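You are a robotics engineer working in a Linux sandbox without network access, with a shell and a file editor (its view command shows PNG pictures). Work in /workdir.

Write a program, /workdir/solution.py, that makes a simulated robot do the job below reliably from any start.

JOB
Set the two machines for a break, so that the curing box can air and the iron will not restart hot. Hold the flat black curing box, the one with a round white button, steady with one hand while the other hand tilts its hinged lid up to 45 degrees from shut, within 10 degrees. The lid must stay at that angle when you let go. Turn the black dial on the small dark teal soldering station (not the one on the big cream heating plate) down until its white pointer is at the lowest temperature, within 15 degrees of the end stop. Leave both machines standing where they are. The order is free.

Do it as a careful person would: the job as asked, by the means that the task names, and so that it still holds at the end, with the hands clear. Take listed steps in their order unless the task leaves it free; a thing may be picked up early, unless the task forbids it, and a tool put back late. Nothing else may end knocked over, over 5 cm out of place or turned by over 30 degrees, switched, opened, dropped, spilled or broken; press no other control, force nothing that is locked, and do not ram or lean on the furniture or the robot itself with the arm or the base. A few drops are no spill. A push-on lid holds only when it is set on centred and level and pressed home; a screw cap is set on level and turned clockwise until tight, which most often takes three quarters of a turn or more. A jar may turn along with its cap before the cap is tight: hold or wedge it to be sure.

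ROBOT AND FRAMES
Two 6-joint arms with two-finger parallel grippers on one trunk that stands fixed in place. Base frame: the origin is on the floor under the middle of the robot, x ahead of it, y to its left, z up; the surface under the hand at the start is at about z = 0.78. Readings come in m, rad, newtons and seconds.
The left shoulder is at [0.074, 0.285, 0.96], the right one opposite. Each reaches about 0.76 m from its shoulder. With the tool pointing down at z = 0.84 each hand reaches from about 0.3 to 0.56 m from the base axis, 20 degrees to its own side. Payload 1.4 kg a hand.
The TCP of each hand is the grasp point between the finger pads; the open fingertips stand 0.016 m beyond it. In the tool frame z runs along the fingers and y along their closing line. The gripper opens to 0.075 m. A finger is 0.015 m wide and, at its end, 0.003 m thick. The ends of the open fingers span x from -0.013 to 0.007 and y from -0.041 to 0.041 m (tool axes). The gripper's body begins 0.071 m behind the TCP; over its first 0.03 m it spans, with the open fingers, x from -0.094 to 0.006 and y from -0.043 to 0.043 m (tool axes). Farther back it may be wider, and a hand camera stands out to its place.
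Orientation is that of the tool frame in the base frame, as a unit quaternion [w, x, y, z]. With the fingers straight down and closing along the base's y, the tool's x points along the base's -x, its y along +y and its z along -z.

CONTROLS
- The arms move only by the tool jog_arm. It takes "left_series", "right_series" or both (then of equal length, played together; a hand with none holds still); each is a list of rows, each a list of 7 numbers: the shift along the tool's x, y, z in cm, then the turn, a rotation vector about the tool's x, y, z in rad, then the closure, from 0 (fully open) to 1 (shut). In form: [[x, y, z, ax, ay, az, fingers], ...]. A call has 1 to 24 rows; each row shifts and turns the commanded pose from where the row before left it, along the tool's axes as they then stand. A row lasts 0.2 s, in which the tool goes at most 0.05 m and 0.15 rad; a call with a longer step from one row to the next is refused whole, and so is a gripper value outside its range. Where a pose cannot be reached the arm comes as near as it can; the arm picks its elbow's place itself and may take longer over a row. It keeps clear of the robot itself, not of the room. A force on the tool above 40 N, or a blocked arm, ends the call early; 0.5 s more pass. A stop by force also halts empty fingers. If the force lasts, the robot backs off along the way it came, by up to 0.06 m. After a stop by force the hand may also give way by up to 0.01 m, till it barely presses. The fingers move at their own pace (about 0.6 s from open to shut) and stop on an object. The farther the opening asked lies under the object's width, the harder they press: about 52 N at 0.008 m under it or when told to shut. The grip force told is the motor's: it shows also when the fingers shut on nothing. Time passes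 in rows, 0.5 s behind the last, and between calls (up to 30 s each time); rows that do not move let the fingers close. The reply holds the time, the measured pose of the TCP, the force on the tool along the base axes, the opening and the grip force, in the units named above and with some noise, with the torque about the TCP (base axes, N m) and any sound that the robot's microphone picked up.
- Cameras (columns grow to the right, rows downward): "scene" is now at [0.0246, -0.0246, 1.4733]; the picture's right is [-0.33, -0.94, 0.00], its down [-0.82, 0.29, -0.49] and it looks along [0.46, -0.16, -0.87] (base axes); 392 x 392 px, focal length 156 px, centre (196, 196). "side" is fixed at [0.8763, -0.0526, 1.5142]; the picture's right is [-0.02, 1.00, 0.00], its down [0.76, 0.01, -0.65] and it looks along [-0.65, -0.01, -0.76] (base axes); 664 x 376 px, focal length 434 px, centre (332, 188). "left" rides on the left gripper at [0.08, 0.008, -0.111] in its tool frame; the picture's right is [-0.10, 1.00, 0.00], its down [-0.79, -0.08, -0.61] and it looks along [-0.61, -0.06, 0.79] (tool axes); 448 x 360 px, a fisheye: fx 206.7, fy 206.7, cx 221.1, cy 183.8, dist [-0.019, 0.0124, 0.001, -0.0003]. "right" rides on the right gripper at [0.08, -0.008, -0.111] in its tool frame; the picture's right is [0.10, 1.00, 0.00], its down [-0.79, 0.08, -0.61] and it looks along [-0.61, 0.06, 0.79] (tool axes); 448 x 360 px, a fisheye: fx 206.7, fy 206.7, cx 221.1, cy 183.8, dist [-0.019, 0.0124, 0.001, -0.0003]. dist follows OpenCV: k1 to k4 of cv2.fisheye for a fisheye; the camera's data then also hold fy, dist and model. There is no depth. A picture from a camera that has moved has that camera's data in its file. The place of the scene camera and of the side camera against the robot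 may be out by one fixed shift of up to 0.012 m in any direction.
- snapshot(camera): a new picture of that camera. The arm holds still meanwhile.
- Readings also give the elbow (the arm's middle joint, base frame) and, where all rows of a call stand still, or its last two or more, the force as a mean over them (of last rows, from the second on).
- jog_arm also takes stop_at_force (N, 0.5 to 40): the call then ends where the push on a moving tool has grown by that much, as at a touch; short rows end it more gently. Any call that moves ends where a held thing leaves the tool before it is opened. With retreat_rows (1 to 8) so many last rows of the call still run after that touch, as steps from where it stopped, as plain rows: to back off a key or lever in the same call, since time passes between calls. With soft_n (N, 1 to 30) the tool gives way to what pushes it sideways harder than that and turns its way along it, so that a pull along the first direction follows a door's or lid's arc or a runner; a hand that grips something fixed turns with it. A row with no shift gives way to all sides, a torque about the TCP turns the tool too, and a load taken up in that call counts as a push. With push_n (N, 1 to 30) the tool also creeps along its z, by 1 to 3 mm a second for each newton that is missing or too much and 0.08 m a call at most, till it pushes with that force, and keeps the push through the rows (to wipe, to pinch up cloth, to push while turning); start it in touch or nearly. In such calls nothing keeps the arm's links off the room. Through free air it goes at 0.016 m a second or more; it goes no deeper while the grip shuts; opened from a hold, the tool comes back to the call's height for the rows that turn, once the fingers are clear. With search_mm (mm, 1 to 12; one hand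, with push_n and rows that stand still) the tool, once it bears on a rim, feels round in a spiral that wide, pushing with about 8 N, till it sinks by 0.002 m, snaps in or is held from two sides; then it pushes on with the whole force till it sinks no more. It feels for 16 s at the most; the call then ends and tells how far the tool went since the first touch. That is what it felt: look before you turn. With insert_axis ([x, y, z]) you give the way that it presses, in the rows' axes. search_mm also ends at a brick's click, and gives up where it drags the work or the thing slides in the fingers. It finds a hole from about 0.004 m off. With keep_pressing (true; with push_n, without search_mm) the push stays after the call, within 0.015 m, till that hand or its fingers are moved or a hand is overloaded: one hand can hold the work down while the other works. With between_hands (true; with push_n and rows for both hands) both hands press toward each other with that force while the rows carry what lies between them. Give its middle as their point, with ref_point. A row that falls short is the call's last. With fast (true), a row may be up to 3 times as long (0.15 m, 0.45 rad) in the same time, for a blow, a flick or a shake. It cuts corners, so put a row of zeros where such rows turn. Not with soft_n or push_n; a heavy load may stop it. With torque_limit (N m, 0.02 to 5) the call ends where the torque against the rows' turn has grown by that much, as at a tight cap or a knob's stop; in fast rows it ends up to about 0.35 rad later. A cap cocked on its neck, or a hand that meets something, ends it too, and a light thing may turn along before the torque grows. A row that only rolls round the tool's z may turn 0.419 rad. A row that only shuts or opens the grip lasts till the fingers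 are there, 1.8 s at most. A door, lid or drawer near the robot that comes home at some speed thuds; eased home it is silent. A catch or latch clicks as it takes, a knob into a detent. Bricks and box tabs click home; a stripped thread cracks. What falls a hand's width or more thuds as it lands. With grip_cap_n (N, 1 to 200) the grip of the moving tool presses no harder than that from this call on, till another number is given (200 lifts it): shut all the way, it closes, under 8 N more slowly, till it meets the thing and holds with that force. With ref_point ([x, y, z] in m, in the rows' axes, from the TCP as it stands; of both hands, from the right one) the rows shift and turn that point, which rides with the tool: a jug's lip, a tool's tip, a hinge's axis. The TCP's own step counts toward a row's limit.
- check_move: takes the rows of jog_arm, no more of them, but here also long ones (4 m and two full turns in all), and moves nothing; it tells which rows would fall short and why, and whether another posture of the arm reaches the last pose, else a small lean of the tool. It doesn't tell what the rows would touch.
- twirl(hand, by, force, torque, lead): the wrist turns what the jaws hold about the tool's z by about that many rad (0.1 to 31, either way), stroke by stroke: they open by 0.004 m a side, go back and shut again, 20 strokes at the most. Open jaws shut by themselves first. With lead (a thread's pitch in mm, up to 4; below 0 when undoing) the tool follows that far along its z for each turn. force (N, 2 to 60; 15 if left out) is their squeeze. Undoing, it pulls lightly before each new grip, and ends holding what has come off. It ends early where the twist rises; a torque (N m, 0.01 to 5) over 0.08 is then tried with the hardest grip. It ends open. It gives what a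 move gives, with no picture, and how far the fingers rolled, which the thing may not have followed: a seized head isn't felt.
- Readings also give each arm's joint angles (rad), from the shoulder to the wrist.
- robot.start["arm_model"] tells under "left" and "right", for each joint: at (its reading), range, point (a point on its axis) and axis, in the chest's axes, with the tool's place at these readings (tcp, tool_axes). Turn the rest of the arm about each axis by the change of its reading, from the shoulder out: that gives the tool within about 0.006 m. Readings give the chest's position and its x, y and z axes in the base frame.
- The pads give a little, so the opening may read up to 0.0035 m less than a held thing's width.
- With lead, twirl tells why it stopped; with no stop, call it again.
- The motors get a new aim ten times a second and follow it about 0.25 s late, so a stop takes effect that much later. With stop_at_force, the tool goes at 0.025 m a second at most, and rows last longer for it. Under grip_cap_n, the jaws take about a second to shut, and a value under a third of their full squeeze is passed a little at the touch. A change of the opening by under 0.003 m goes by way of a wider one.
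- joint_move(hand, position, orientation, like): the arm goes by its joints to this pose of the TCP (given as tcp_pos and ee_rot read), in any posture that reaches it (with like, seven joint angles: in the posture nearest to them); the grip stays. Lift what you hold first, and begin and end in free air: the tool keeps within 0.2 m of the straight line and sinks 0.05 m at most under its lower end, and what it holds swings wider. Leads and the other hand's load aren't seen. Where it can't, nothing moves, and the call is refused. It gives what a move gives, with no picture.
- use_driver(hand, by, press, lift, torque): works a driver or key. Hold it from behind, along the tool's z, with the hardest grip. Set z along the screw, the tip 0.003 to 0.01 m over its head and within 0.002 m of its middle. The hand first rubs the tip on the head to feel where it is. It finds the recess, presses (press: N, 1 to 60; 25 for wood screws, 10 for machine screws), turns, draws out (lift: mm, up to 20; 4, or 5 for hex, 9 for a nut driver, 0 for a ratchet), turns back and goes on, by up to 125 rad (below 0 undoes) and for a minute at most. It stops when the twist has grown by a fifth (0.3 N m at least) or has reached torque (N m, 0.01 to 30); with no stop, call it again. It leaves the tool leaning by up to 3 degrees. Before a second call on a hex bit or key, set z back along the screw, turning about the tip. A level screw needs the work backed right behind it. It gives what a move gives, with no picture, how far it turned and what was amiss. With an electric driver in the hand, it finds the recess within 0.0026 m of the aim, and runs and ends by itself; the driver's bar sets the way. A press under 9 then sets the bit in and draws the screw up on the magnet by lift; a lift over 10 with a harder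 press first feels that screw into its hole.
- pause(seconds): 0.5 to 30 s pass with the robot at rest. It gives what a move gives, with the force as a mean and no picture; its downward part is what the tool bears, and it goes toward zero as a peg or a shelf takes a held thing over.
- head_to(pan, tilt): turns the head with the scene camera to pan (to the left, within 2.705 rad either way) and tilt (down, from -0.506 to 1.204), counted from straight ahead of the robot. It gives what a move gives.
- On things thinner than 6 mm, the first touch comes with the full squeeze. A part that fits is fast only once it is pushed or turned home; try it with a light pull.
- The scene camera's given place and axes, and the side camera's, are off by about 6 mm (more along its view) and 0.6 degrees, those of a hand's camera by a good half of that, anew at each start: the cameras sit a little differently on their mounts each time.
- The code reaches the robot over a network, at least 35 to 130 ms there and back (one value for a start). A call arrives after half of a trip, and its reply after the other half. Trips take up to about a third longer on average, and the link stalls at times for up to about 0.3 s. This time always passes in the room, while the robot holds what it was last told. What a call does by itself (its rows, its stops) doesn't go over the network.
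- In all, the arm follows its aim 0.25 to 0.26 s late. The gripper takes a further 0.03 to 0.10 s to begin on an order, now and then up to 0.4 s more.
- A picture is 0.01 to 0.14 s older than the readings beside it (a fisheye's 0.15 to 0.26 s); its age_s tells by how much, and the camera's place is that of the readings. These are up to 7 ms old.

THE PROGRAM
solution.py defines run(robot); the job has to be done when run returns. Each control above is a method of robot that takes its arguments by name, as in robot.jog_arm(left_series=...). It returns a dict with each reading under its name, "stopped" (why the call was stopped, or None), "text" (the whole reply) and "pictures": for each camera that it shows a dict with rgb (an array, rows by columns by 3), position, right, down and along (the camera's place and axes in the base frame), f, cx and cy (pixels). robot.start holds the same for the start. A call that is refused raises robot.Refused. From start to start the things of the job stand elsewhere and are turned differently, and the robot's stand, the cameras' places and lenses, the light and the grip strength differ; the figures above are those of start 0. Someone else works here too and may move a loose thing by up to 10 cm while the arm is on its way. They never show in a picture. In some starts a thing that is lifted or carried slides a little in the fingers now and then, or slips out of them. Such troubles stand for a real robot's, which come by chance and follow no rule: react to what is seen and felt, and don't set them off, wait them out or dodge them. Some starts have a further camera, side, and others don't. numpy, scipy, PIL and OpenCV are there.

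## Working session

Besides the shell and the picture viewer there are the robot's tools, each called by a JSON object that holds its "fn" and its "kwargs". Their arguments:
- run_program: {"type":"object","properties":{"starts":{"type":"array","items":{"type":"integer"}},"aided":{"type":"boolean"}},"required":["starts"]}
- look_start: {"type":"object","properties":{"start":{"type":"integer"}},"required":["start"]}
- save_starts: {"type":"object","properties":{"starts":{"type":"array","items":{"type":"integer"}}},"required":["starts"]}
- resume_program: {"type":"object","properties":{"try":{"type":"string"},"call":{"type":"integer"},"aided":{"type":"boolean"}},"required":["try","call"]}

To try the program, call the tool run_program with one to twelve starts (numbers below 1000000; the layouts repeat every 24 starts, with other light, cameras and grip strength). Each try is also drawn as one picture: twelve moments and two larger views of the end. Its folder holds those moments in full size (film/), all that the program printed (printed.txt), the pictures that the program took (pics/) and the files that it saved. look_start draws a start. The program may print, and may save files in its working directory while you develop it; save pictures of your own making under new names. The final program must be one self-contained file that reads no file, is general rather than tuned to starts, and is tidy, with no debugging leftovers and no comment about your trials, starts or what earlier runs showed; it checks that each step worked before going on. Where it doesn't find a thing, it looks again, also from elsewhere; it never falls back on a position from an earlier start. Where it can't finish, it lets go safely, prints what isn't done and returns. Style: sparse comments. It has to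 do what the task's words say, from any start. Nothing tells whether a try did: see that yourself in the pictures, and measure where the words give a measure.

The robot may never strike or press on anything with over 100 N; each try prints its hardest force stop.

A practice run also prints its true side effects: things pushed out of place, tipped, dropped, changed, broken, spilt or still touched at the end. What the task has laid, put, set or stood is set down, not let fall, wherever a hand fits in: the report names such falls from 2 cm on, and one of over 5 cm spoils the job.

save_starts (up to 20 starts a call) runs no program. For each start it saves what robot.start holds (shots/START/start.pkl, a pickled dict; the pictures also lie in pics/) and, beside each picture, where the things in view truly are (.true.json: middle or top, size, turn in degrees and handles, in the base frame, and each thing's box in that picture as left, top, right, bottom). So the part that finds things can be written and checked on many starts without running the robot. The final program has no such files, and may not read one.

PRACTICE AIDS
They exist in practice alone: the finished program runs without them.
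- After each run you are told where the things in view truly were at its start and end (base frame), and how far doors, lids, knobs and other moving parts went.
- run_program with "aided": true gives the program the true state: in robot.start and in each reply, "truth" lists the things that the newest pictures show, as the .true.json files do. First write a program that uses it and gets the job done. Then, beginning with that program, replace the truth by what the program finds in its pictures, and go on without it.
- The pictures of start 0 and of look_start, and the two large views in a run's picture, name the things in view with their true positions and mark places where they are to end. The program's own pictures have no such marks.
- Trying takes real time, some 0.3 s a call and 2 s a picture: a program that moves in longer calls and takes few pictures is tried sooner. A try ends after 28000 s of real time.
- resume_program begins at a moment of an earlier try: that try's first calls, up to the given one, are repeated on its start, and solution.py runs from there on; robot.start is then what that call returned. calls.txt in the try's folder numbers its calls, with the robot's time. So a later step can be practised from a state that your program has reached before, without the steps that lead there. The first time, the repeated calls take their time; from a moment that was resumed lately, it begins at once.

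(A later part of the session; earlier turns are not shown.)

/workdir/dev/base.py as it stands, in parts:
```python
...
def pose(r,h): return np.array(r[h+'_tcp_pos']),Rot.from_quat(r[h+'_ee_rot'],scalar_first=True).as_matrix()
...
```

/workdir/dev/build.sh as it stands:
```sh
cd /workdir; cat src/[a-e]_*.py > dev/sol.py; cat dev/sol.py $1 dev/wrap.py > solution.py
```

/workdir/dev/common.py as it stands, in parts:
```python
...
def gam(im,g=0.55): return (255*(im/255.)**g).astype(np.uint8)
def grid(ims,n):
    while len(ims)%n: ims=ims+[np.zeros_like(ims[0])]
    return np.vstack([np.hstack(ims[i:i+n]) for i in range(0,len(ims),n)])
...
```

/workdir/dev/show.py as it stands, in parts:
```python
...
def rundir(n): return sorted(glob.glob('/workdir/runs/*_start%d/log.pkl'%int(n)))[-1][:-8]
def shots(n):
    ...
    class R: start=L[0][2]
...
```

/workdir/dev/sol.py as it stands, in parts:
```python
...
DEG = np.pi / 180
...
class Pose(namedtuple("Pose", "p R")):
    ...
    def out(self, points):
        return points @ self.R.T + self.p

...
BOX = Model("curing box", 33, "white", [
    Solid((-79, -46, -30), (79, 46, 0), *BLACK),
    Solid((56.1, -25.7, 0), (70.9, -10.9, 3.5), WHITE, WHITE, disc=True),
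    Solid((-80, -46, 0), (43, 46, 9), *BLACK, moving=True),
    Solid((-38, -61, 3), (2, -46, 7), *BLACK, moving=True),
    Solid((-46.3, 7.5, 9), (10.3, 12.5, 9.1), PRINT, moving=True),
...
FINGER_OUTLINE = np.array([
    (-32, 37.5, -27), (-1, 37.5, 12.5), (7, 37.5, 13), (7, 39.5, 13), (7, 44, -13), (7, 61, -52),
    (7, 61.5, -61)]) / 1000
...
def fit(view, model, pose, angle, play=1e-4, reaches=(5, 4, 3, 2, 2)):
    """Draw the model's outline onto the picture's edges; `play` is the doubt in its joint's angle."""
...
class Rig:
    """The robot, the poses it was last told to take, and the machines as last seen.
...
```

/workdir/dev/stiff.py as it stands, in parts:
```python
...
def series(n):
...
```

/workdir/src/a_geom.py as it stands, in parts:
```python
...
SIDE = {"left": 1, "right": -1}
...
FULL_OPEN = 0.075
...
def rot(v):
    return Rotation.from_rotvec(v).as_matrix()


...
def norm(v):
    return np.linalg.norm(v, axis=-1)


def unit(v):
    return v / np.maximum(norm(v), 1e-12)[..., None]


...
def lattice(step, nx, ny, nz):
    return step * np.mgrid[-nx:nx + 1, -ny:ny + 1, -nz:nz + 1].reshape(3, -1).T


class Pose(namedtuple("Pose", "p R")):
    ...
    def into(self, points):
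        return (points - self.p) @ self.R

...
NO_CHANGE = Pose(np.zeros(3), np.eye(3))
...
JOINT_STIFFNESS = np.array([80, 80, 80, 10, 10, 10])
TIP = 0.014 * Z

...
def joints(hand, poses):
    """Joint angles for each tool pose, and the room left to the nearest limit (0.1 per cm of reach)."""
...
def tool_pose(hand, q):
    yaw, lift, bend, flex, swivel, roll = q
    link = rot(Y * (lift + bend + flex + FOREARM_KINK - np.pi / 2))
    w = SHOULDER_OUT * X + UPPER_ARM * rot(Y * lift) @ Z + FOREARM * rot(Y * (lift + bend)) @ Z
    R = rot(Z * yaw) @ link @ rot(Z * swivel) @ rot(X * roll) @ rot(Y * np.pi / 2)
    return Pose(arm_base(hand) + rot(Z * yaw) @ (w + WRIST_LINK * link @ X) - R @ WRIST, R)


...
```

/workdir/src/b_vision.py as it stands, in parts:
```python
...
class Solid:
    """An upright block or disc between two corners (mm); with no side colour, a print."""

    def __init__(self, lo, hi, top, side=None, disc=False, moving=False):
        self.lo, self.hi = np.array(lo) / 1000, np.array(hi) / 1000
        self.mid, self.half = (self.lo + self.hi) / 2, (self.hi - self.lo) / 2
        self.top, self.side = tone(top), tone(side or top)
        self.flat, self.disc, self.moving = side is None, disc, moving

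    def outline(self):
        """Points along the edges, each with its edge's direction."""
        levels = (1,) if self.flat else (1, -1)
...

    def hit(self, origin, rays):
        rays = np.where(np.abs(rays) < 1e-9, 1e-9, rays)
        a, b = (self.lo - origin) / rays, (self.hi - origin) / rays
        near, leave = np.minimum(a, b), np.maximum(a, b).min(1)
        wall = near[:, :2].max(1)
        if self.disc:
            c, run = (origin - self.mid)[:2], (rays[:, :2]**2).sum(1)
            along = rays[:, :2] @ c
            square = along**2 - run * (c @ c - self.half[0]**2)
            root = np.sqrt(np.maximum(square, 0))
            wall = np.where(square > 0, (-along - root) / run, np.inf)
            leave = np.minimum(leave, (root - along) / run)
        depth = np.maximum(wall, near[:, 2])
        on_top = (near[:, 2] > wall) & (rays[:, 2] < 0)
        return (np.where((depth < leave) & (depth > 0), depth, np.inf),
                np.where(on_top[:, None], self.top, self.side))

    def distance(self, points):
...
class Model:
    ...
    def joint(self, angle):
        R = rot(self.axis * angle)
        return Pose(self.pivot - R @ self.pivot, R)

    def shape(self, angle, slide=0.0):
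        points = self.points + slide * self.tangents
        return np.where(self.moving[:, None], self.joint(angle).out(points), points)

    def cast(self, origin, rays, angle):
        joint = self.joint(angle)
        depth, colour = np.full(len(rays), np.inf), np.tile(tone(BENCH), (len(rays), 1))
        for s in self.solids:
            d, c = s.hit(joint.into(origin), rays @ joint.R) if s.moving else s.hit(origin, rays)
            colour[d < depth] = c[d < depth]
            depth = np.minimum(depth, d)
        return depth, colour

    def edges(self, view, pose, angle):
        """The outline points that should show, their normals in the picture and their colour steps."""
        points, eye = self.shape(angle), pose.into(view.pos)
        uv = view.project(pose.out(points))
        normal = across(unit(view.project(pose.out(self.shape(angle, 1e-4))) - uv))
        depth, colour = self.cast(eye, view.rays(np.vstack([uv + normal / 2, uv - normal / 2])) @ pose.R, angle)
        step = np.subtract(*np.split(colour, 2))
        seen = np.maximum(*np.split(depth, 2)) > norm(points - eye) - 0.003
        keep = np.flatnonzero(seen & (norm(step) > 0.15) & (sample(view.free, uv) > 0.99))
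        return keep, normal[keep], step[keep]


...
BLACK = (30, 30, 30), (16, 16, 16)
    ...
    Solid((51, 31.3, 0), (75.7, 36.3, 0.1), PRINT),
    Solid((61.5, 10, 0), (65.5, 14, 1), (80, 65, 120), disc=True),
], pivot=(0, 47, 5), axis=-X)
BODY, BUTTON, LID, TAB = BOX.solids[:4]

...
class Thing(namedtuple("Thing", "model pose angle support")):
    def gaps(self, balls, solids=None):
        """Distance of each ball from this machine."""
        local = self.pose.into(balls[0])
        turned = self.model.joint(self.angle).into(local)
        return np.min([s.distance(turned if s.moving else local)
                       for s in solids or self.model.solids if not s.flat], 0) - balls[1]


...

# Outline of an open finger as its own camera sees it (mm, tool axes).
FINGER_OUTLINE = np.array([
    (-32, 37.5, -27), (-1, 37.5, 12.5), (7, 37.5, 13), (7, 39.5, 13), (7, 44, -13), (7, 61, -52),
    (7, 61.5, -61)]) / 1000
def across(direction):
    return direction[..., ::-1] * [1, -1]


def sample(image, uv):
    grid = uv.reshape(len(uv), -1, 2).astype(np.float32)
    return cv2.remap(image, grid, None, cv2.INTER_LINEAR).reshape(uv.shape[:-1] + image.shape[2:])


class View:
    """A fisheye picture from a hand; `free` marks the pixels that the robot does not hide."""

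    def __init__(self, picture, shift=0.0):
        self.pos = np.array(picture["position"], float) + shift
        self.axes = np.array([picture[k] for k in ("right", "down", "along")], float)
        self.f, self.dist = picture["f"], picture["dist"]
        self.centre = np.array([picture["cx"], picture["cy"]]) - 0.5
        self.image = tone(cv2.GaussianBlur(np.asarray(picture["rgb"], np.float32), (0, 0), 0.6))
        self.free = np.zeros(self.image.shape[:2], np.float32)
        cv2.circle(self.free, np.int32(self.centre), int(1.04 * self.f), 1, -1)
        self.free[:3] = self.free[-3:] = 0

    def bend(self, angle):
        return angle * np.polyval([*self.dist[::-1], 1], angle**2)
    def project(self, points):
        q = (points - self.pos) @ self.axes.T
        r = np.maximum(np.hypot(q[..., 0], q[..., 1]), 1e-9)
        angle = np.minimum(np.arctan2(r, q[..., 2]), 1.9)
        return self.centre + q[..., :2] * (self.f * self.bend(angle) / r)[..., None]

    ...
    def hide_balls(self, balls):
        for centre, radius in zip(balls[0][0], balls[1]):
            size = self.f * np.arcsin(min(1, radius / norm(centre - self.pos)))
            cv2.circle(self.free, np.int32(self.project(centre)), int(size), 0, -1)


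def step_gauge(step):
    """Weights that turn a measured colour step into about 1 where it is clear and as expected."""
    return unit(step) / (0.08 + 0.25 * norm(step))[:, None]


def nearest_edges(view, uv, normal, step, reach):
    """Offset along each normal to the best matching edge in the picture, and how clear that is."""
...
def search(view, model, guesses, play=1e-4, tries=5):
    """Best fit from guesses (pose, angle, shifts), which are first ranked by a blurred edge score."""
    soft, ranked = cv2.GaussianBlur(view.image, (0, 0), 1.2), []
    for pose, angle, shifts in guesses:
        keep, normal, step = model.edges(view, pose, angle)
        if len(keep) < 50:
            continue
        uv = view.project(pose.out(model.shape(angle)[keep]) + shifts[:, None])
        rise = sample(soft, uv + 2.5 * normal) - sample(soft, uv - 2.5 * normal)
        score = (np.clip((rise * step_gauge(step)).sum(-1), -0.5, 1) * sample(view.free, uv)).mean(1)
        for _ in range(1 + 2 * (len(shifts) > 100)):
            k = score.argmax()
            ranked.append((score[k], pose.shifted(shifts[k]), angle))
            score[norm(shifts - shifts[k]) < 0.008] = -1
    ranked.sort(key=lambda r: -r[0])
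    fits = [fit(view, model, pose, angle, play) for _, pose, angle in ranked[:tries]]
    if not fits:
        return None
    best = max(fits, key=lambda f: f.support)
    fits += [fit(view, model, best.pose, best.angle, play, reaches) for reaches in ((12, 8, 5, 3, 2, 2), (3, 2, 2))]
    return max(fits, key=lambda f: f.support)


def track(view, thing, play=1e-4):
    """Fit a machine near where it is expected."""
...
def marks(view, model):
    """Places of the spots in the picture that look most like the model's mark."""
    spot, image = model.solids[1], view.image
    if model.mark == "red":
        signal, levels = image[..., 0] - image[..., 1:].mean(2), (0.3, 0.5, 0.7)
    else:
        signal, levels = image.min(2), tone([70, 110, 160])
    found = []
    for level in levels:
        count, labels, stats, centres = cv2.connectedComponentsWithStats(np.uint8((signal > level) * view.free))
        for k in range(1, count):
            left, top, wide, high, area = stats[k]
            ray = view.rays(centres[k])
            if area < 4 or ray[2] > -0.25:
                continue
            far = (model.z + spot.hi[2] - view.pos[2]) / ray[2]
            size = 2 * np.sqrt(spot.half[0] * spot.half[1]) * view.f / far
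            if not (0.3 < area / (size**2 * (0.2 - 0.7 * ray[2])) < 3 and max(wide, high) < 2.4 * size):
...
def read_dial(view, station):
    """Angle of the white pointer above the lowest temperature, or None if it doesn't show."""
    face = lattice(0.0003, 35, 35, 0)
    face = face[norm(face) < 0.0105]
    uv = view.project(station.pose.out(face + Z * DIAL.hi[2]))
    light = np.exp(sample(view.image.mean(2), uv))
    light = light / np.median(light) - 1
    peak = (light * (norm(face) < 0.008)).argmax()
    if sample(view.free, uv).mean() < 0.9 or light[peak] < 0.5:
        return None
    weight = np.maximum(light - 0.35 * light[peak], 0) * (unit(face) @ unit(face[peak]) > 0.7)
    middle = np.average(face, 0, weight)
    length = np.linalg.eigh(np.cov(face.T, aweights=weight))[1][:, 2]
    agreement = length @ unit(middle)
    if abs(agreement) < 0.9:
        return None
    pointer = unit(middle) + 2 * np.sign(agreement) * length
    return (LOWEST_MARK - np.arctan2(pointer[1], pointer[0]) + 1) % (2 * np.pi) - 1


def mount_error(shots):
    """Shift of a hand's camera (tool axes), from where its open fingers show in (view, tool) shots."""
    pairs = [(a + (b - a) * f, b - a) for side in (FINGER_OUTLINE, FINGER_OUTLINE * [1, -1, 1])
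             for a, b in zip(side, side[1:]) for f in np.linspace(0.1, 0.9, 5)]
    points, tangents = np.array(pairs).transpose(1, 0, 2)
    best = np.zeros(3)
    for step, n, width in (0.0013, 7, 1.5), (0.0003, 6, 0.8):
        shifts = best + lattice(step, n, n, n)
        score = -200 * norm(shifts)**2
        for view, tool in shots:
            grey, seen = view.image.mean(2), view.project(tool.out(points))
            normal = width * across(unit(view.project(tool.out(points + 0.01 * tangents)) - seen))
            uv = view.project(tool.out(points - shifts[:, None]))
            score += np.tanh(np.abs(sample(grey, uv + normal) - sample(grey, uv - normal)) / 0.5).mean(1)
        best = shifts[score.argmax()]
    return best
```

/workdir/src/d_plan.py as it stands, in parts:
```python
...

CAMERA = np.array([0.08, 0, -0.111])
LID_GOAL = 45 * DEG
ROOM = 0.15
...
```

```bash
cd /workdir/dev && cat > t1.py <<'E'
from stiff import *
def show(s,a,b):
    L=open(rundir(s)+'/dbg.txt').read().split('\n'); F={int(l.split()[0][1:]):l for l in L if l.startswith('#')}
    last=None
    for k,h,d,tau,q in series(s):
        if a<=k<=b: print(k,h[0],'z %.0f'%(1000*tool_pose(h,q).p[2]),'dq',((q-last)*1000).round().astype(int),'lag',(d*1000).round().astype(int),F[k].split('err')[1].split(']')[0]+']',F[k].split('F')[1].split(']')[0]+']')
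        last=q
show(35,92,121); print(); show(27,183,208); print(); show(27,119,132)
E
python t1.py | sed 's/  */ /g'
```

```text
92 l z 818 dq [ 33 9 1 -16 -27 10] lag [ -5 -12 0 5 6 -5] [-0.4 -1.7 5.2] [-2.2, 1.2, 1.7]
93 l z 818 dq [-2 -2 -1 3 2 -1] lag [ -4 -11 6 -2 6 -5] [-1.2 -0.8 3.9] [-2.6, 1.2, 0.0]
94 l z 820 dq [ 25 9 -24 13 -21 13] lag [ -3 -13 11 -10 4 -7] [-1.1 -0.5 4.7] [-2.9, 2.8, 1.9]
97 l z 834 dq [ 0 -49 -12 87 1 8] lag [ -2 14 13 -11 -1 -4] [ -4.2 2.2 -10.5] [0.1, -0.3, -4.4]
98 l z 842 dq [ 0 -23 -31 79 1 -1] lag [-2 19 15 8 0 -5] [ -6.9 4.6 -17.7] [-0.8, 1.0, -4.8]
99 l z 845 dq [ -2 -6 -20 43 2 1] lag [-5 20 21 17 2 -5] [-10.1 6.1 -22.4] [0.6, 0.1, -4.9]
100 l z 846 dq [ 3 0 -22 42 -1 -1] lag [-4 21 22 35 3 -7] [-12.2 8.7 -26.8] [-3.6, 2.9, -2.8]
101 l z 847 dq [ 0 -1 -15 28 1 1] lag [-3 20 30 41 2 -5] [-13.9 11.2 -30.1] [-4.0, 2.5, -4.0]
102 l z 848 dq [ -1 0 -20 35 0 -4] lag [-2 19 30 57 1 -8] [-15.7 13. -32.6] [-4.4, 2.5, -3.1]
105 l z 864 dq [ -5 -10 -69 90 42 3] lag [ 0 21 25 81 2 -22] [-16.4 15.4 -37.1] [1.9, -0.9, -2.7]
106 l z 867 dq [-1 -4 -8 11 3 0] lag [ 2 18 36 72 1 -20] [-16.5 17.3 -38.6] [-3.8, 4.3, -1.9]
109 l z 924 dq [ 34 -3 -203 154 -47 52] lag [ 2 0 12 14 16 -13] [-1.8 6.6 -8.1] [-0.5, 1.3, -0.7]
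110 l z 894 dq [ -8 -1 145 -155 -3 2] lag [-2 15 -7 7 10 -9] [ 0.1 0.8 -7.2] [6.4, -4.6, -1.1]
111 l z 891 dq [ 6 -12 30 -14 -6 6] lag [-3 19 -7 7 10 -7] [-0.6 0.1 -9. ] [4.9, -4.0, -2.1]
114 l z 894 dq [ 12 -12 15 -15 -20 -5] lag [-6 17 -5 6 11 1] [-1.6 -0.9 -8.3] [5.9, -6.7, -1.7]
117 l z 895 dq [ 6 -1 -2 3 -3 0] lag [-4 13 4 -1 7 -5] [-2.3 0.4 -9. ] [1.0, -0.5, -2.0]
120 l z 904 dq [-50 -49 45 -3 32 -31] lag [ 4 15 -4 5 -6 1] [ 0.4 1. -7.6] [7.0, -5.9, -2.7]
121 l z 925 dq [ -77 -152 189 -96 63 -25] lag [-1 15 -3 1 0 4] [-0.1 -0.6 -6.5] [5.4, -4.6, -0.7]

183 r z 824 dq [ -2 -83 -22 147 4 -3] lag [ 2 11 12 4 -7 3] [ -5.8 -3. -10.5] [-0.7, -0.2, -4.2]
184 r z 832 dq [ 1 -26 -29 81 0 -1] lag [ 0 13 21 21 -5 0] [-10.5 -5.8 -17.5] [-1.6, -2.0, -4.3]
185 r z 832 dq [ -1 -4 -26 57 2 2] lag [-1 14 27 40 -3 2] [-15.1 -8.4 -23.9] [-1.9, -1.1, -4.0]
186 r z 832 dq [ 0 -2 -26 53 -1 3] lag [-3 16 32 59 -3 3] [-19.5 -11.3 -30.4] [-2.8, -1.4, -2.3]
187 r z 835 dq [ 1 -4 -23 45 -4 6] lag [-3 14 42 69 -6 8] [-23.3 -14.1 -35.1] [-5.4, -4.7, -2.4]
188 r z 838 dq [ 0 1 -28 37 -4 2] lag [-6 13 42 80 -8 8] [-24.1 -16.2 -36.8] [-6.2, -4.7, -2.0]
191 r z 860 dq [ 16 -8 -52 1 -12 13] lag [-11 9 33 83 -3 8] [-18.8 -16.4 -33.6] [-2.3, -5.1, -0.1]
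192 r z 879 dq [ 12 -13 4 -71 -8 2] lag [-5 2 9 33 -6 7] [ -5.4 -7.2 -11.8] [0.8, -2.3, 1.7]
193 r z 871 dq [ -1 1 89 -137 4 -2] lag [-1 -7 -4 8 -7 9] [ 1.3 -1. 3.2] [1.4, 0.6, 2.8]
194 r z 859 dq [ -2 13 55 -73 4 -3] lag [ 4 -15 -3 9 -8 10] [0.7 1.2 6.5] [0.5, 0.1, 1.0]
195 r z 856 dq [ -4 6 6 -10 7 -6] lag [ 6 -18 -1 11 -6 8] [-0.4 2.1 6.9] [0.2, 0.7, 1.8]
198 r z 862 dq [-10 -10 -46 79 33 2] lag [ 4 6 13 -4 -7 4] [-4.2 -1.3 -7.4] [-1.5, -0.1, -3.8]
199 r z 878 dq [ 1 -24 -40 61 0 -1] lag [ 1 7 11 -5 -5 1] [-2.9 -1.6 -6.8] [-0.2, 0.3, -3.7]
202 r z 881 dq [ 1 -3 -58 108 12 -8] lag [ -1 10 17 3 -14 7] [ -4.5 -5.5 -12.9] [-2.2, -0.9, -4.2]
203 r z 882 dq [ 2 0 -23 43 -2 1] lag [ -7 14 18 19 -10 3] [ -6.1 -8.9 -18.6] [-2.0, -1.2, -1.9]
204 r z 886 dq [ 6 -3 -19 26 -2 4] lag [-6 15 22 20 -8 3] [ -7.2 -8.9 -20.2] [-1.3, -2.4, -3.2]
207 r z 894 dq [ 19 -6 -21 14 -27 1] lag [ -5 16 19 16 -13 5] [ -5.6 -8.5 -19.4] [1.6, -1.5, -4.5]

119 l z 857 dq [-19 61 -15 -22 8 -19] lag [ 8 -34 41 -20 -10 8] [1.1 3.4 8.6] [-2.7, 2.1, 1.2]
120 l z 856 dq [ 0 -1 12 -17 1 1] lag [ 7 -37 37 -19 -8 8] [ 2. 2.8 12. ] [-6.4, 3.4, 1.1]
121 l z 848 dq [ 1 4 19 -16 -3 2] lag [ 7 -24 24 -13 -10 11] [1.9 2.6 8.1] [2.1, 0.1, 1.5]
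122 l z 848 dq [ 0 1 -2 3 1 -2] lag [ 7 -23 36 -25 -9 8] [1.5 2.6 3.8] [-1.6, 0.0, 0.3]
123 l z 849 dq [ 0 -2 -3 10 0 1] lag [ 6 -27 55 -34 -9 9] [0.1 3.3 0.7] [-6.0, 3.1, -0.1]
124 l z 856 dq [ 0 7 -39 25 -1 1] lag [ 6 -36 60 -37 -10 10] [0.7 2.7 4.8] [-6.2, 3.6, -0.3]
127 l z 829 dq [ -1 -10 122 -98 5 -8] lag [ 6 -1 23 -12 -9 8] [-1.1 3.4 -6.4] [7.9, -4.4, -0.3]
128 l z 842 dq [ 1 9 -67 50 -2 1] lag [ 7 -4 24 -20 -11 9] [ 0.6 2.7 -4.3] [-2.2, 2.5, -0.6]
129 l z 836 dq [ -1 -7 33 -18 2 -2] lag [ 5 5 19 -14 -9 8] [-0.6 2.8 -8.1] [8.9, -5.0, -0.8]
130 l z 837 dq [ 0 1 -9 12 0 0] lag [ 5 -2 41 -25 -8 7] [ -2.2 3.5 -10.8] [-2.9, 2.1, -2.7]
131 l z 848 dq [ 0 2 -38 23 -1 0] lag [ 5 -15 44 -27 -9 7] [-0.9 2.6 -3.4] [-9.3, 4.6, -1.5]
132 l z 844 dq [ 0 -2 21 -23 -1 1] lag [ 5 -5 11 -9 -10 7] [0.9 1.5 0.3] [5.6, -3.2, 0.1]
```

```bash
cd /workdir/dev && cat > t1.py <<'E'
from show import *
ims=[]
def crop(d,m,c,k=4,W=500,H=340,width=.075):
    v=View(d['pic'],d['tool'].R@m); c=np.array(c)
    im=cv2.warpAffine(d['pic']['rgb'],np.c_[np.eye(2)*k,np.array([W/2,H/2])-k*c],(W,H),flags=cv2.INTER_CUBIC); im=gam(im,.55)[:,:,::-1].copy()
    for s in 1,-1:
        O=(FINGER_OUTLINE-Y*(.075-width)/2)*[1,s,1]; P=np.vstack([np.linspace(a,b,6) for a,b in zip(O,O[1:])])
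        for p in v.project(d['tool'].out(P)): cv2.circle(im,np.int32(np.round((p-c)*k+[W/2,H/2])),1,(0,0,255),-1)
    return im
if __name__=='__main__':
  for s,h in (27,'right'),(35,'right'),(0,'left'):
    S=[d for d in shots(s) if d['hand']==h]; m=mount_error([(View(d['pic']),d['tool']) for d in S[:2]]); print(m*1000, mount_error([(View(d['pic']),d['tool']) for d in S[:1]])*1000,S[0]['pic']['f'],S[0]['pic']['fy'])
    v=View(S[0]['pic']); t=S[0]['tool']
    for y in -.042,.042: ims.append(crop(S[0],m,v.project(t.out(np.array([0,y,-.02])))))
    d=[d for d in S if d['width']<.01][-1]; ims.append(crop(d,m,v.project(t.out(np.array([0,0,-.02]))),width=0))
  cv2.imwrite('out/a.png',grid(ims,3))
E
python t1.py
```

```text
[ 4.5 -2.9 -9. ] [ 4.5 -3.2 -8.7] 206.7 206.7
[-5.9 -1.   2.1] [-5.9 -1.   2.1] 206.7 206.7
[ 3.2 -4.5 -7.7] [ 2.9 -4.2 -7.4] 206.7 206.7
```

View /workdir/dev/out/a.png

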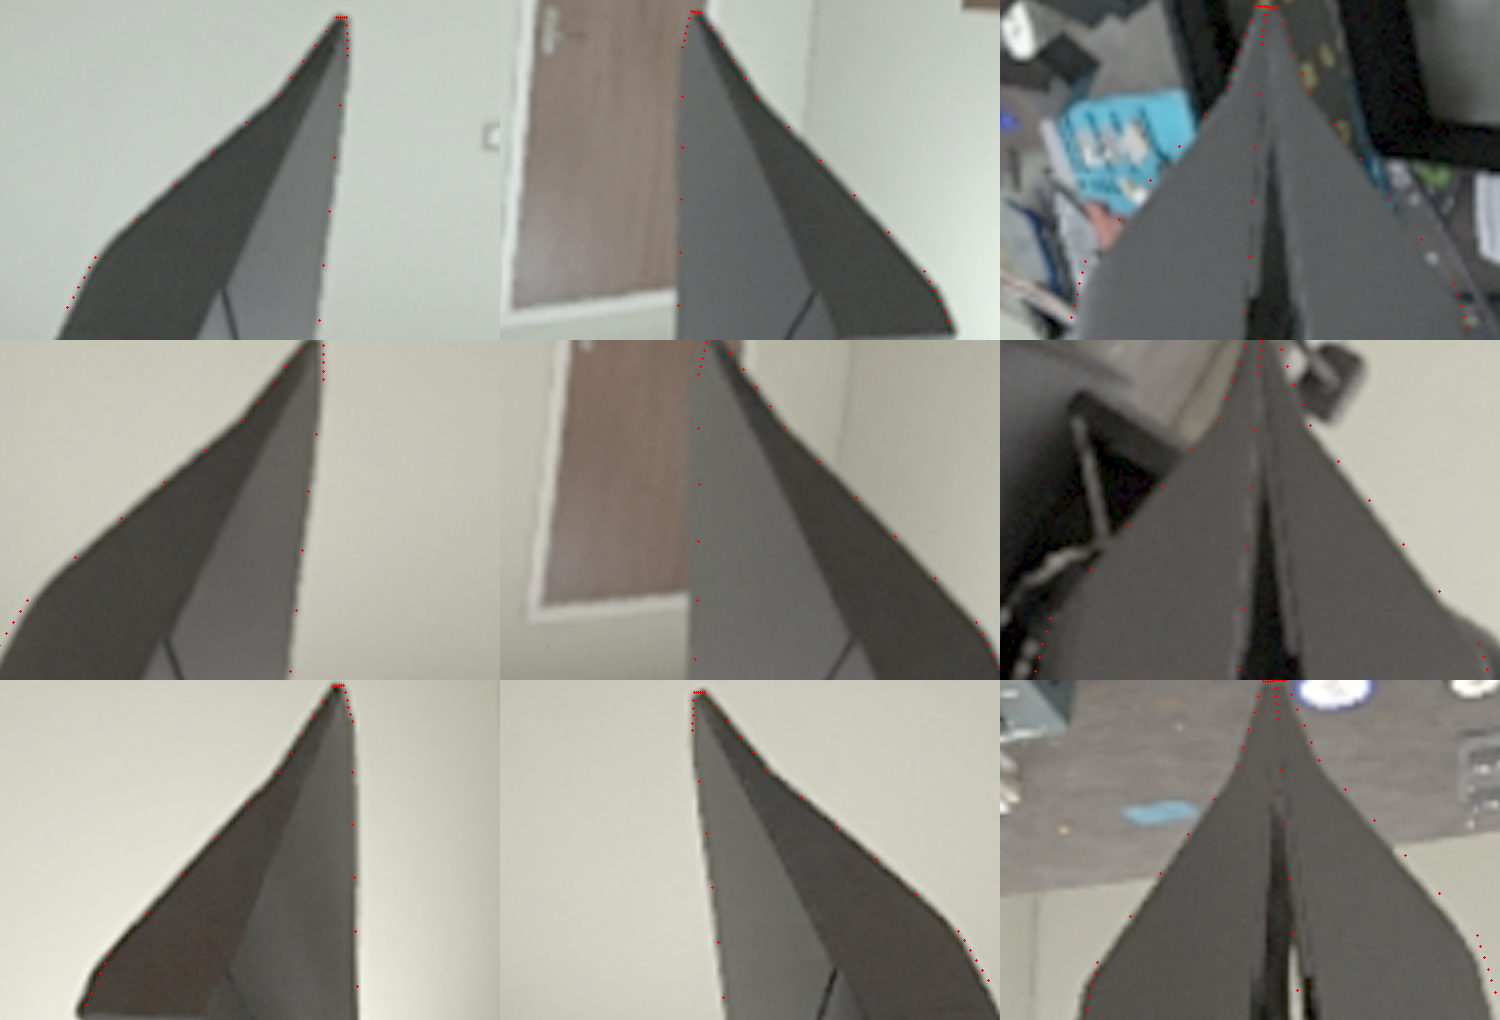

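```bash
cd /workdir/dev && cat > t1.py <<'E'
from show import *
ims=[]
for s,k,a in (27,237,52.2),(27,209,52.6),(35,128,49.),(0,128,47),(0,131,47),(35,119,50):
    S=shots(s); d=[d for d in S if d['k']==k][0]; v=d['view']; t=d['seen']
    if not t: t=track(v,[x['seen'] for x in S if x['hand']==d['hand'] and x['seen'] and x['k']<k][-1]._replace(angle=a*DEG))
    t=fit(v,BOX,t.pose,a*DEG); size=500
    uv=v.project(t.pose.out(BOX.shape(t.angle))); u=np.clip(uv,0,[448,360]); c=(u.min(0)+u.max(0))/2; kk=size/(np.ptp(u,axis=0).max()*1.1)
    im=cv2.warpAffine(v.rgb,np.c_[np.eye(2)*kk,[250,200]-kk*c],(500,400),flags=cv2.INTER_CUBIC); im=np.clip(330*(im/255.)**.55,0,255).astype(np.uint8)[:,:,::-1].copy()
    for p in uv[BOX.moving][::3]: cv2.circle(im,np.int32(np.round((p-c)*kk+[250,200])),1,(0,0,255),-1)
    ims.append(im); J=BOX.joint(t.angle); col=lambda P:int(sample(v.rgb,v.project(t.pose.out(P))[None]).mean())
    print(s,k,{n:col(J.out(np.array(p)/1000) if m else np.array(p)/1000) for n,p,m in [('front',(20,-46,4),1),('under',(20,0,0),1),('top',(20,-20,9),1),('side',(43,0,4),1),('panel',(62,-38,0),0),('wall',(20,-46,-15),0),('floor',(-10,0,-25),0),('bench',(0,-90,-33),0)]})
cv2.imwrite('out/a.png',grid(ims,3))
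E
python t1.py
```

```text
27 237 {'front': 17, 'under': 14, 'top': 25, 'side': 17, 'panel': 26, 'wall': 6, 'floor': 47, 'bench': 0}
27 209 {'front': 16, 'under': 18, 'top': 4, 'side': 12, 'panel': 28, 'wall': 3, 'floor': 50, 'bench': 31}
35 128 {'front': 17, 'under': 12, 'top': 39, 'side': 16, 'panel': 38, 'wall': 6, 'floor': 49, 'bench': 0}
0 128 {'front': 16, 'under': 22, 'top': 5, 'side': 9, 'panel': 10, 'wall': 3, 'floor': 35, 'bench': 78}
0 131 {'front': 44, 'under': 49, 'top': 5, 'side': 6, 'panel': 31, 'wall': 20, 'floor': 164, 'bench': 59}
35 119 {'front': 30, 'under': 23, 'top': 25, 'side': 26, 'panel': 18, 'wall': 17, 'floor': 16, 'bench': 43}
```

View /workdir/dev/out/a.png

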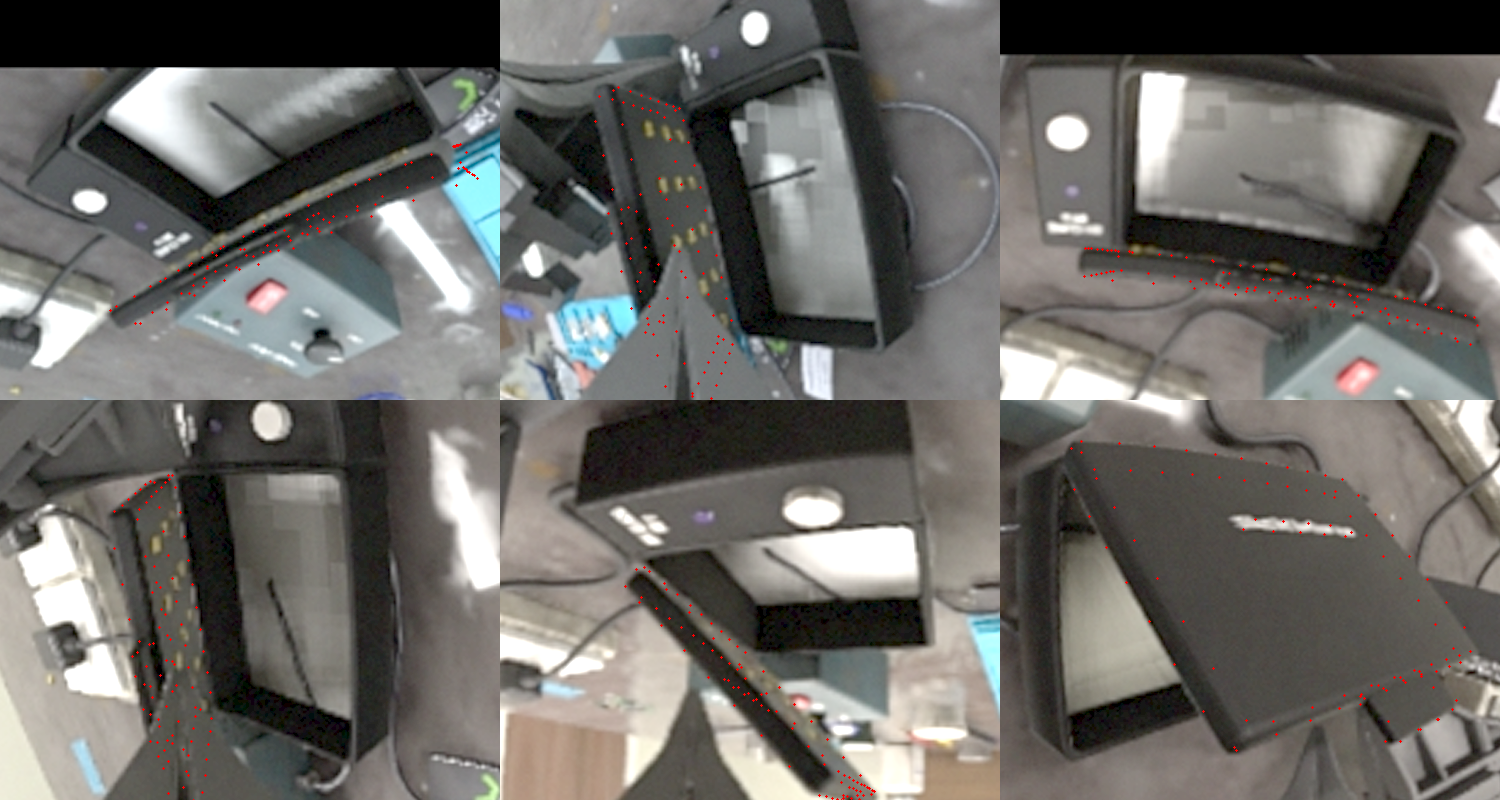

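```bash
cd /workdir/dev && python show.py 35 | cut -c1-300; python show.py 35 39 43 46 47 48 49 77 >/dev/null
```

```text
[(4, 'l'), (6, 'r'), (9, 'l'), (11, 'r'), (15, 'l'), (18, 'l'), (21, 'l'), (25, 'l'), (32, 'l'), (36, 'r'), (39, 'r'), (43, 'r'), (48, 'r'), (53, 'l'), (57, 'r'), (60, 'r'), (63, 'r'), (67, 'r'), (71, 'r'), (77, 'r'), (83, 'l'), (87, 'l'), (91, 'l'), (96, 'l'), (104, 'l'), (108, 'l'), (113, 'l'), (1
```

View /workdir/dev/out/a.png

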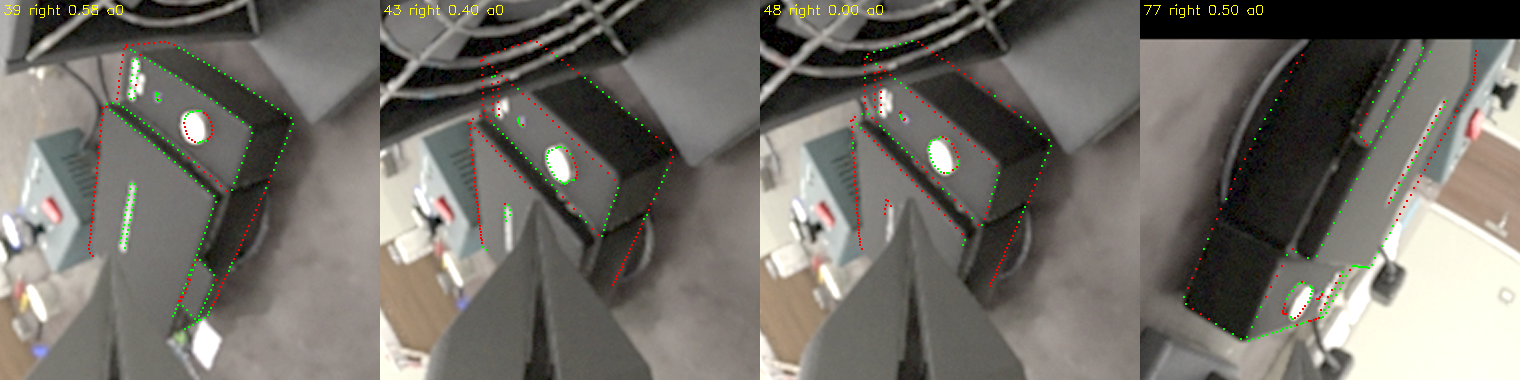

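```bash
cd /workdir && cat dev/calib.py | head -60; python - <<'E'
import json,glob
for f in glob.glob('/workdir/runs/007_start27/pics/*.true.json'):
    for t in json.load(open(f))['things']:
        if any(k in t['name'] for k in('curing box','station','temperature','fume fan')) and 'cord' not in t['name'] and 'plug' not in t['name'] and '101_' in f: print({k:v for k,v in t.items() if k in('name','size','centre','top','pivot')})
E
```

```text
import sys
from common import *
from vis0 import *
np.set_printoptions(precision=2,suppress=True,linewidth=150)
BT,BS,WH,TX=(30,30,30),(16,16,16),(215,215,215),(110,110,110)
bp=dict(lu0=-79,lu1=43,lv0=-46,lv1=46,lz=10,tu0=-37,tu1=1,tv=-59,tz1=9,bu=63,bv=-18.5,br=7,bz=3,eu=63,ev=13,xu0=-46,xu1=10,xv0=6,xv1=11,pu0=51,pu1=75,pv0=29,pv1=39)
def box(p,ref=None):
    globals().update(p)
    return Model([Solid((-79,-46,-30),(79,46,0),BT,BS),Solid((lu0,lv0,0),(lu1,lv1,lz),BT,BS,moving=True),Solid((tu0,tv,tz1-4),(tu1,lv0,tz1),BT,BS,moving=True),
      Solid((bu-br,bv-br,0),(bu+br,bv+br,bz),WH,WH,round=True),Solid((eu-2,ev-2,0),(eu+2,ev+2,1),(80,65,120),round=True),
      Solid((xu0,xv0,lz),(xu1,xv1,lz+.1),TX,moving=True),Solid((pu0,pv0,0),(pu1,pv1,.1),TX)],(0,46.5,5),(-1,0,0),ref)
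sp=dict(u0=-54,u1=54,v0=-41.5,v1=41.5,z1=0,kr=11,kz0=10,kz1=18,sr=5,su0=27,su1=40,sv0=-24,sv1=-4,sz=5,au=-40,av=-18,cu=4,cv=-18,ku=-17.7,kv=-6.4)
def station(p,ref=None):
    globals().update(p)
    return Model([Solid((u0,v0,-48),(u1,v1,z1),(68,92,92),(50,70,70)),Solid((ku-kr,kv-kr,kz0),(ku+kr,kv+kr,kz1),(38,38,38),(22,22,22),round=True),
      Solid((ku-sr,kv-sr,0),(ku+sr,kv+sr,kz0),BS,BS,round=True),Solid((su0,sv0,0),(su1,sv1,sz),(190,60,60),(150,40,40)),
      Solid((au-4,av-2,0),(au+4,av+2,z1+.1),(160,170,170)),Solid((cu-4,cv-2,0),(cu+4,cv+2,z1+.1),(160,170,170))],(ku,kv,0),(0,0,-1),ref)
def calibrate(make,p,items,fixed,out,its=6):
    ref=make(p); names=list(p); x0=np.array([p[n] for n in names],float); x=x0.copy()
    poses=[]
    for v,R,t in items:
        c=[fit(v,ref,R,t+[dx,dy,0]) for dx in(-.012,0,.012) for dy in(-.012,0,.012)]
        poses.append(max(c,key=lambda r:r[3]))
    for it in range(its):
        m=make(dict(zip(names,x)),ref); dP=[(make(dict(zip(names,x+np.eye(len(x))[i])),ref).points-m.points) for i in range(len(x))]
        H=np.diag([1e3 if n in fixed else 0.1 for n in names]); g=H@(x0-x)
        for i,(v,_,_) in enumerate(items):
            poses[i]=R,t,a,q=fit(v,m,*poses[i][:2],reaches=(4,3,2))
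            if q<0.35: continue
            keep,n,step=m.edges(v,R,t,0); uv,J=jacobian(v,m,R,t,0,keep,n); off,conf=match(v,uv,n,step,4 if it<3 else 2.5); J=J[:,:6]
            K=np.stack([((d[keep]@R.T)*J[:,3:6]).sum(1) for d in dP],1); w=conf/(1+(off/1.5)**2)
            A=np.linalg.inv(J.T*w@J); B=K.T*w@J
            H=H+K.T*w@K-B@A@B.T; g=g+K.T*w@off-B@A@(J.T*w@off)
        x=x+np.linalg.solve(H,g); print(np.array([q[3] for q in poses]))
    print({n:round(float(a),1) for n,a in zip(names,x)})
    cv2.imwrite(out,grid([draw(v,m,*q[:3],size=380,label='%.2f'%q[3]) for (v,_,_),q in zip(items,poses)][:12],4))
    return poses
if __name__=='__main__':
    it=[]
    for run,s,sl in(('003_start2',2,slice(1,6)),('004_start15',15,slice(1,7))):
        o,R=boxframe(truth(s))
        it+=[(View(pic(f[:-4])),R,o) for f in sorted(glob.glob(f'../runs/{run}/pics/*_right.png'))[sl]]
    calibrate(box,bp,it,(),'out/a.png')
    it=[]
    for run,s,sl in(('003_start2',2,slice(2,5)),('004_start15',15,slice(1,7))):
        R=rot([0,0,-np.pi/2]); o=np.array(truth(s)['temperature dial']['pivot'])-R@[-.0177,-.0064,0]
        it+=[(View(pic(f[:-4])),R,o) for f in sorted(glob.glob(f'../runs/{run}/pics/*_left.png'))[sl]]
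    calibrate(station,sp,it[:8],('ku','kv','z1','u1'),'out/b.png')
```

```bash
cd /workdir && python - <<'E'
p='src/b_vision.py'; s=open(p).read()
def rep(a,b):
    global s
    assert a in s,a
    s=s.replace(a,b)
rep('''    """An upright block or disc between two corners (mm); with no side colour, a print."""

    def __init__(self, lo, hi, top, side=None, disc=False, moving=False):''','''    """An upright block, disc or hollow between two corners (mm); with no side colour, a print."""

    def __init__(self, lo, hi, top, side=None, disc=False, moving=False, hollow=False):''')
rep("self.flat, self.disc, self.moving = side is None, disc, moving","self.flat, self.disc, self.moving, self.hollow = side is None, disc, moving, hollow")
rep('''    def hit(self, origin, rays):
''','''    def hit(self, origin, rays):
        """How far each ray goes till it meets this solid and till it ends, and the colour there."""
''')
rep('''        on_top = (near[:, 2] > wall) & (rays[:, 2] < 0)
        return (np.where((depth < leave) & (depth > 0), depth, np.inf),
                np.where(on_top[:, None], self.top, self.side))
''','''        depth = np.where((depth < leave) & (depth > 0), depth, np.inf)
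        on_top = a[:, 2] <= leave if self.hollow else near[:, 2] > wall
        return depth, leave if self.hollow else depth, np.where(on_top[:, None], self.top, self.side)
''')
rep('''            d, c = s.hit(joint.into(origin), rays @ joint.R) if s.moving else s.hit(origin, rays)
            colour[d < depth] = c[d < depth]
            depth = np.minimum(depth, d)
''','''            meet, end, shade = s.hit(joint.into(origin), rays @ joint.R) if s.moving else s.hit(origin, rays)
            first = meet < depth + 1e-6
            depth[first], colour[first] = end[first], shade[first]
''')
rep('''        seen = np.maximum(*np.split(depth, 2)) > norm(points - eye) - 0.003
        keep = np.flatnonzero(seen & (norm(step) > 0.15) & (sample(view.free, uv) > 0.99))
''','''        free = np.minimum(np.maximum(*np.split(depth, 2)), sample(view.free, uv))
        keep = np.flatnonzero((free > norm(points - eye) - 0.003) & (norm(step) > 0.15))
''')
rep('''    Solid((61.5, 10, 0), (65.5, 14, 1), (80, 65, 120), disc=True),
''','''    Solid((61.5, 10, 0), (65.5, 14, 1), (80, 65, 120), disc=True),
    Solid((-76, -43, -25), (38, 43, 0), (75, 75, 75), BLACK[1], hollow=True),
''')
rep("for s in solids or self.model.solids if not s.flat], 0)","for s in solids or self.model.solids if not (s.flat or s.hollow)], 0)")
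rep('''    """A fisheye picture from a hand; `free` marks the pixels that the robot does not hide."""

    def __init__(self, picture, shift=0.0):
        self.pos = np.array(picture["position"], float) + shift
        self.axes = np.array([picture[k] for k in ("right", "down", "along")], float)
''','''    """A fisheye picture from a hand; `free` tells for each pixel how far nothing known is in the way."""

    def __init__(self, picture, fix=NO_CHANGE):
        self.pos = fix.out(np.array(picture["position"], float))
        self.axes = np.array([picture[k] for k in ("right", "down", "along")], float) @ fix.R.T
''')
rep('''            size = self.f * np.arcsin(min(1, radius / norm(centre - self.pos)))
            cv2.circle(self.free, np.int32(self.project(centre)), int(size), 0, -1)
''','''            far, shadow = norm(centre - self.pos), np.ones_like(self.free)
            cv2.circle(shadow, np.int32(self.project(centre)), int(self.f * np.arcsin(min(1, radius / far))), far, -1)
            self.free = np.minimum(self.free, shadow)

    def hide_thing(self, thing):
        high, wide = self.free.shape
        rays = self.rays(np.mgrid[0.5:wide:2, 0.5:high:2].T) @ thing.pose.R
        depth, _ = thing.model.cast(thing.pose.into(self.pos), rays.reshape(-1, 3), thing.angle)
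        depth = cv2.erode(np.minimum(depth, 1).astype(np.float32).reshape(rays.shape[:2]), None)
        self.free = np.minimum(self.free, cv2.resize(depth, (wide, high)))
''')
rep('''        score = (np.clip((rise * step_gauge(step)).sum(-1), -0.5, 1) * sample(view.free, uv)).mean(1)
''','''        score = (np.clip((rise * step_gauge(step)).sum(-1), -0.5, 1) * (sample(view.free, uv) > 0)).mean(1)
''')
rep("np.uint8((signal > level) * view.free))","np.uint8((signal > level) & (view.free > 0)))")
rep("sample(view.free, uv).mean() < 0.9 or","np.mean(sample(view.free, uv) > 0) < 0.9 or")
a=s.index('def mount_error')
s=s[:a]+'''def finger_edges(view, tool, width, mount=NO_CHANGE):
    """Points on the fingers' outline (tool axes), their places in the picture and their normals there."""
    outline = (FINGER_OUTLINE if width > 0.02 else FINGER_OUTLINE[3:]) - Y * (FULL_OPEN - width) / 2
    pairs = [(a + (b - a) * f, b - a) for side in (outline, outline * [1, -1, 1])
             for a, b in zip(side, side[1:]) for f in np.linspace(0.1, 0.9, 5)]
    points, tangents = np.array(pairs).transpose(1, 0, 2)
    uv, onward = (view.project(tool.out(mount.into(p))) for p in (points, points + 0.01 * tangents))
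    return points, uv, across(unit(onward - uv))


def camera_mount(shots):
    """How a hand's camera is displaced (tool axes), from its fingers in (view, tool, width) shots."""
    def mount(x):
        return Pose(x[:3] + CAMERA - rot(x[3:]) @ CAMERA, rot(x[3:]))

    shifts = lattice(0.0013, 9, 7, 10)
    score = -200 * norm(shifts)**2
    for view, tool, width in shots:
        points, _, normal = finger_edges(view, tool, width)
        uv = view.project(tool.out(points - shifts[:, None]))
        score += np.tanh(norm(sample(view.image, uv + 1.5 * normal) - sample(view.image, uv - 1.5 * normal))).mean(1)
    x, doubt = np.r_[shifts[score.argmax()], 0, 0, 0], np.repeat([0.005, 0.008], 3)
    for reach in 4, 3, 2, 2:
        rows, misses = [np.diag(1 / doubt)], [-x / doubt]
        for view, *hand in shots:
            _, uv, normal = finger_edges(view, *hand, mount(x))
            step = sample(view.image, uv + reach * normal) - sample(view.image, uv - reach * normal)
            offset, clear = nearest_edges(view, uv, normal, step, reach)
            weight = clear * np.minimum(norm(step), 1) / (1 + (2 * offset / reach)**2)
            slopes = [((finger_edges(view, *hand, mount(x + d))[1] - uv) * normal).sum(1) for d in 1e-5 * np.eye(6)]
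            rows.append((weight * slopes).T / 1e-5)
            misses.append(weight * offset)
        x += np.linalg.lstsq(np.vstack(rows), np.hstack(misses), rcond=None)[0]
    return mount(x)


'''
rep('''# Outline of an open finger as its own camera sees it (mm, tool axes).
FINGER_OUTLINE = np.array([
    (-32, 37.5, -27), (-1, 37.5, 12.5),''','''# A hand camera's place, and the outline of an open finger as that camera sees it (tool axes).
CAMERA = np.array([0.08, 0, -0.111])
FINGER_OUTLINE = np.array([
    (-32, 37.5, -27), (-15, 37.5, -5), (-1, 37.5, 12.5),''')
open(p,'w').write(s)

p='src/a_geom.py'; s=open(p).read()
rep('''TIP = 0.014 * Z''','''JOINT_LAG = np.array([0.004, 0.012, 0.007, 0.007, 0.006, 0.004])
TIP = 0.014 * Z''')
open(p,'w').write(s)

p='src/d_plan.py'; s=open(p).read()
rep("CAMERA = np.array([0.08, 0, -0.111])\n","")
open(p,'w').write(s)
E
bash dev/build.sh; cd dev; cat > t1.py <<'E'
from stiff import *
for s in 0,27,35:
  for h in SIDE:
    o=[x for x in series(s) if x[1]==h]; q=np.array([x[4] for x in o]); lag=np.array([x[2] for x in o])[1:]; dq=np.diff(q,axis=0); ok=(q[1:,2]>.55)&(np.abs(lag[:,3])<.02)
    print(s,h[0],' | '.join('%3.0f %3.0f'%tuple(1000*np.median(lag[ok&(sg*dq[:,j]>.008)&(sg*dq[:,j]<.3),j]) for sg in(1,-1)) for j in range(6)))
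L=pickle.load(open(rundir(27)+'/log.pkl','rb')); E=[]
for n,kw,r in L:
    if n=='jog_arm':
        q=np.array(r['left_joint angles']); 
        class R: start=r
        E.append(np.r_[q,joints('left',[Rig(R).tool('left')])[0][0]])
E=np.array(E); E=E[E[:,9].argsort()]; print(E[[0,10,40,-1]])
E
python t1.py
```

```text
0 l  -1   4 | -17  12 |  -8  14 |   1  12 | -12   0 |   0   8
0 r  -4 nan | -10   9 |  -8   3 |  -6   5 | nan   5 |  -7   9
27 l   1  13 |  -8   3 |  -5  20 | -11   1 |  -8   5 | nan   7
27 r  -3   4 | -10  11 |  -5  11 |  -7   3 |  -8   1 |  -0   8
35 l  -5   1 | -12  16 |  -5  13 |  -6   6 |  -3   6 |  -6   4
35 r  -2   4 | -14  11 |  -8   8 |  -5   9 |  -4   4 |  -7   4
[[ 0.473  1.173  0.     0.634  0.67   1.257 -0.782 -0.473  1.175  0.389  0.672 -0.315  0.782]
 [ 0.473  1.176  0.     0.681  0.562  1.306 -0.604 -0.473  1.175  0.443  0.558 -0.266  0.602]
 [ 0.473  1.173  0.     0.742  0.545  1.318 -0.595 -0.474  1.173  0.502  0.544 -0.254  0.594]
 [ 0.403 -0.34   0.     2.194  0.291  1.576  0.002 -0.402 -0.339  1.953  0.292  0.003  0.   ]]
numpy/_core/fromnumeric.py:3860: RuntimeWarning: Mean of empty slice.
  return _methods._mean(a, axis=axis, dtype=dtype,
numpy/_core/_methods.py:144: RuntimeWarning: invalid value encountered in scalar divide
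  ret = ret.dtype.type(ret / rcount)
```

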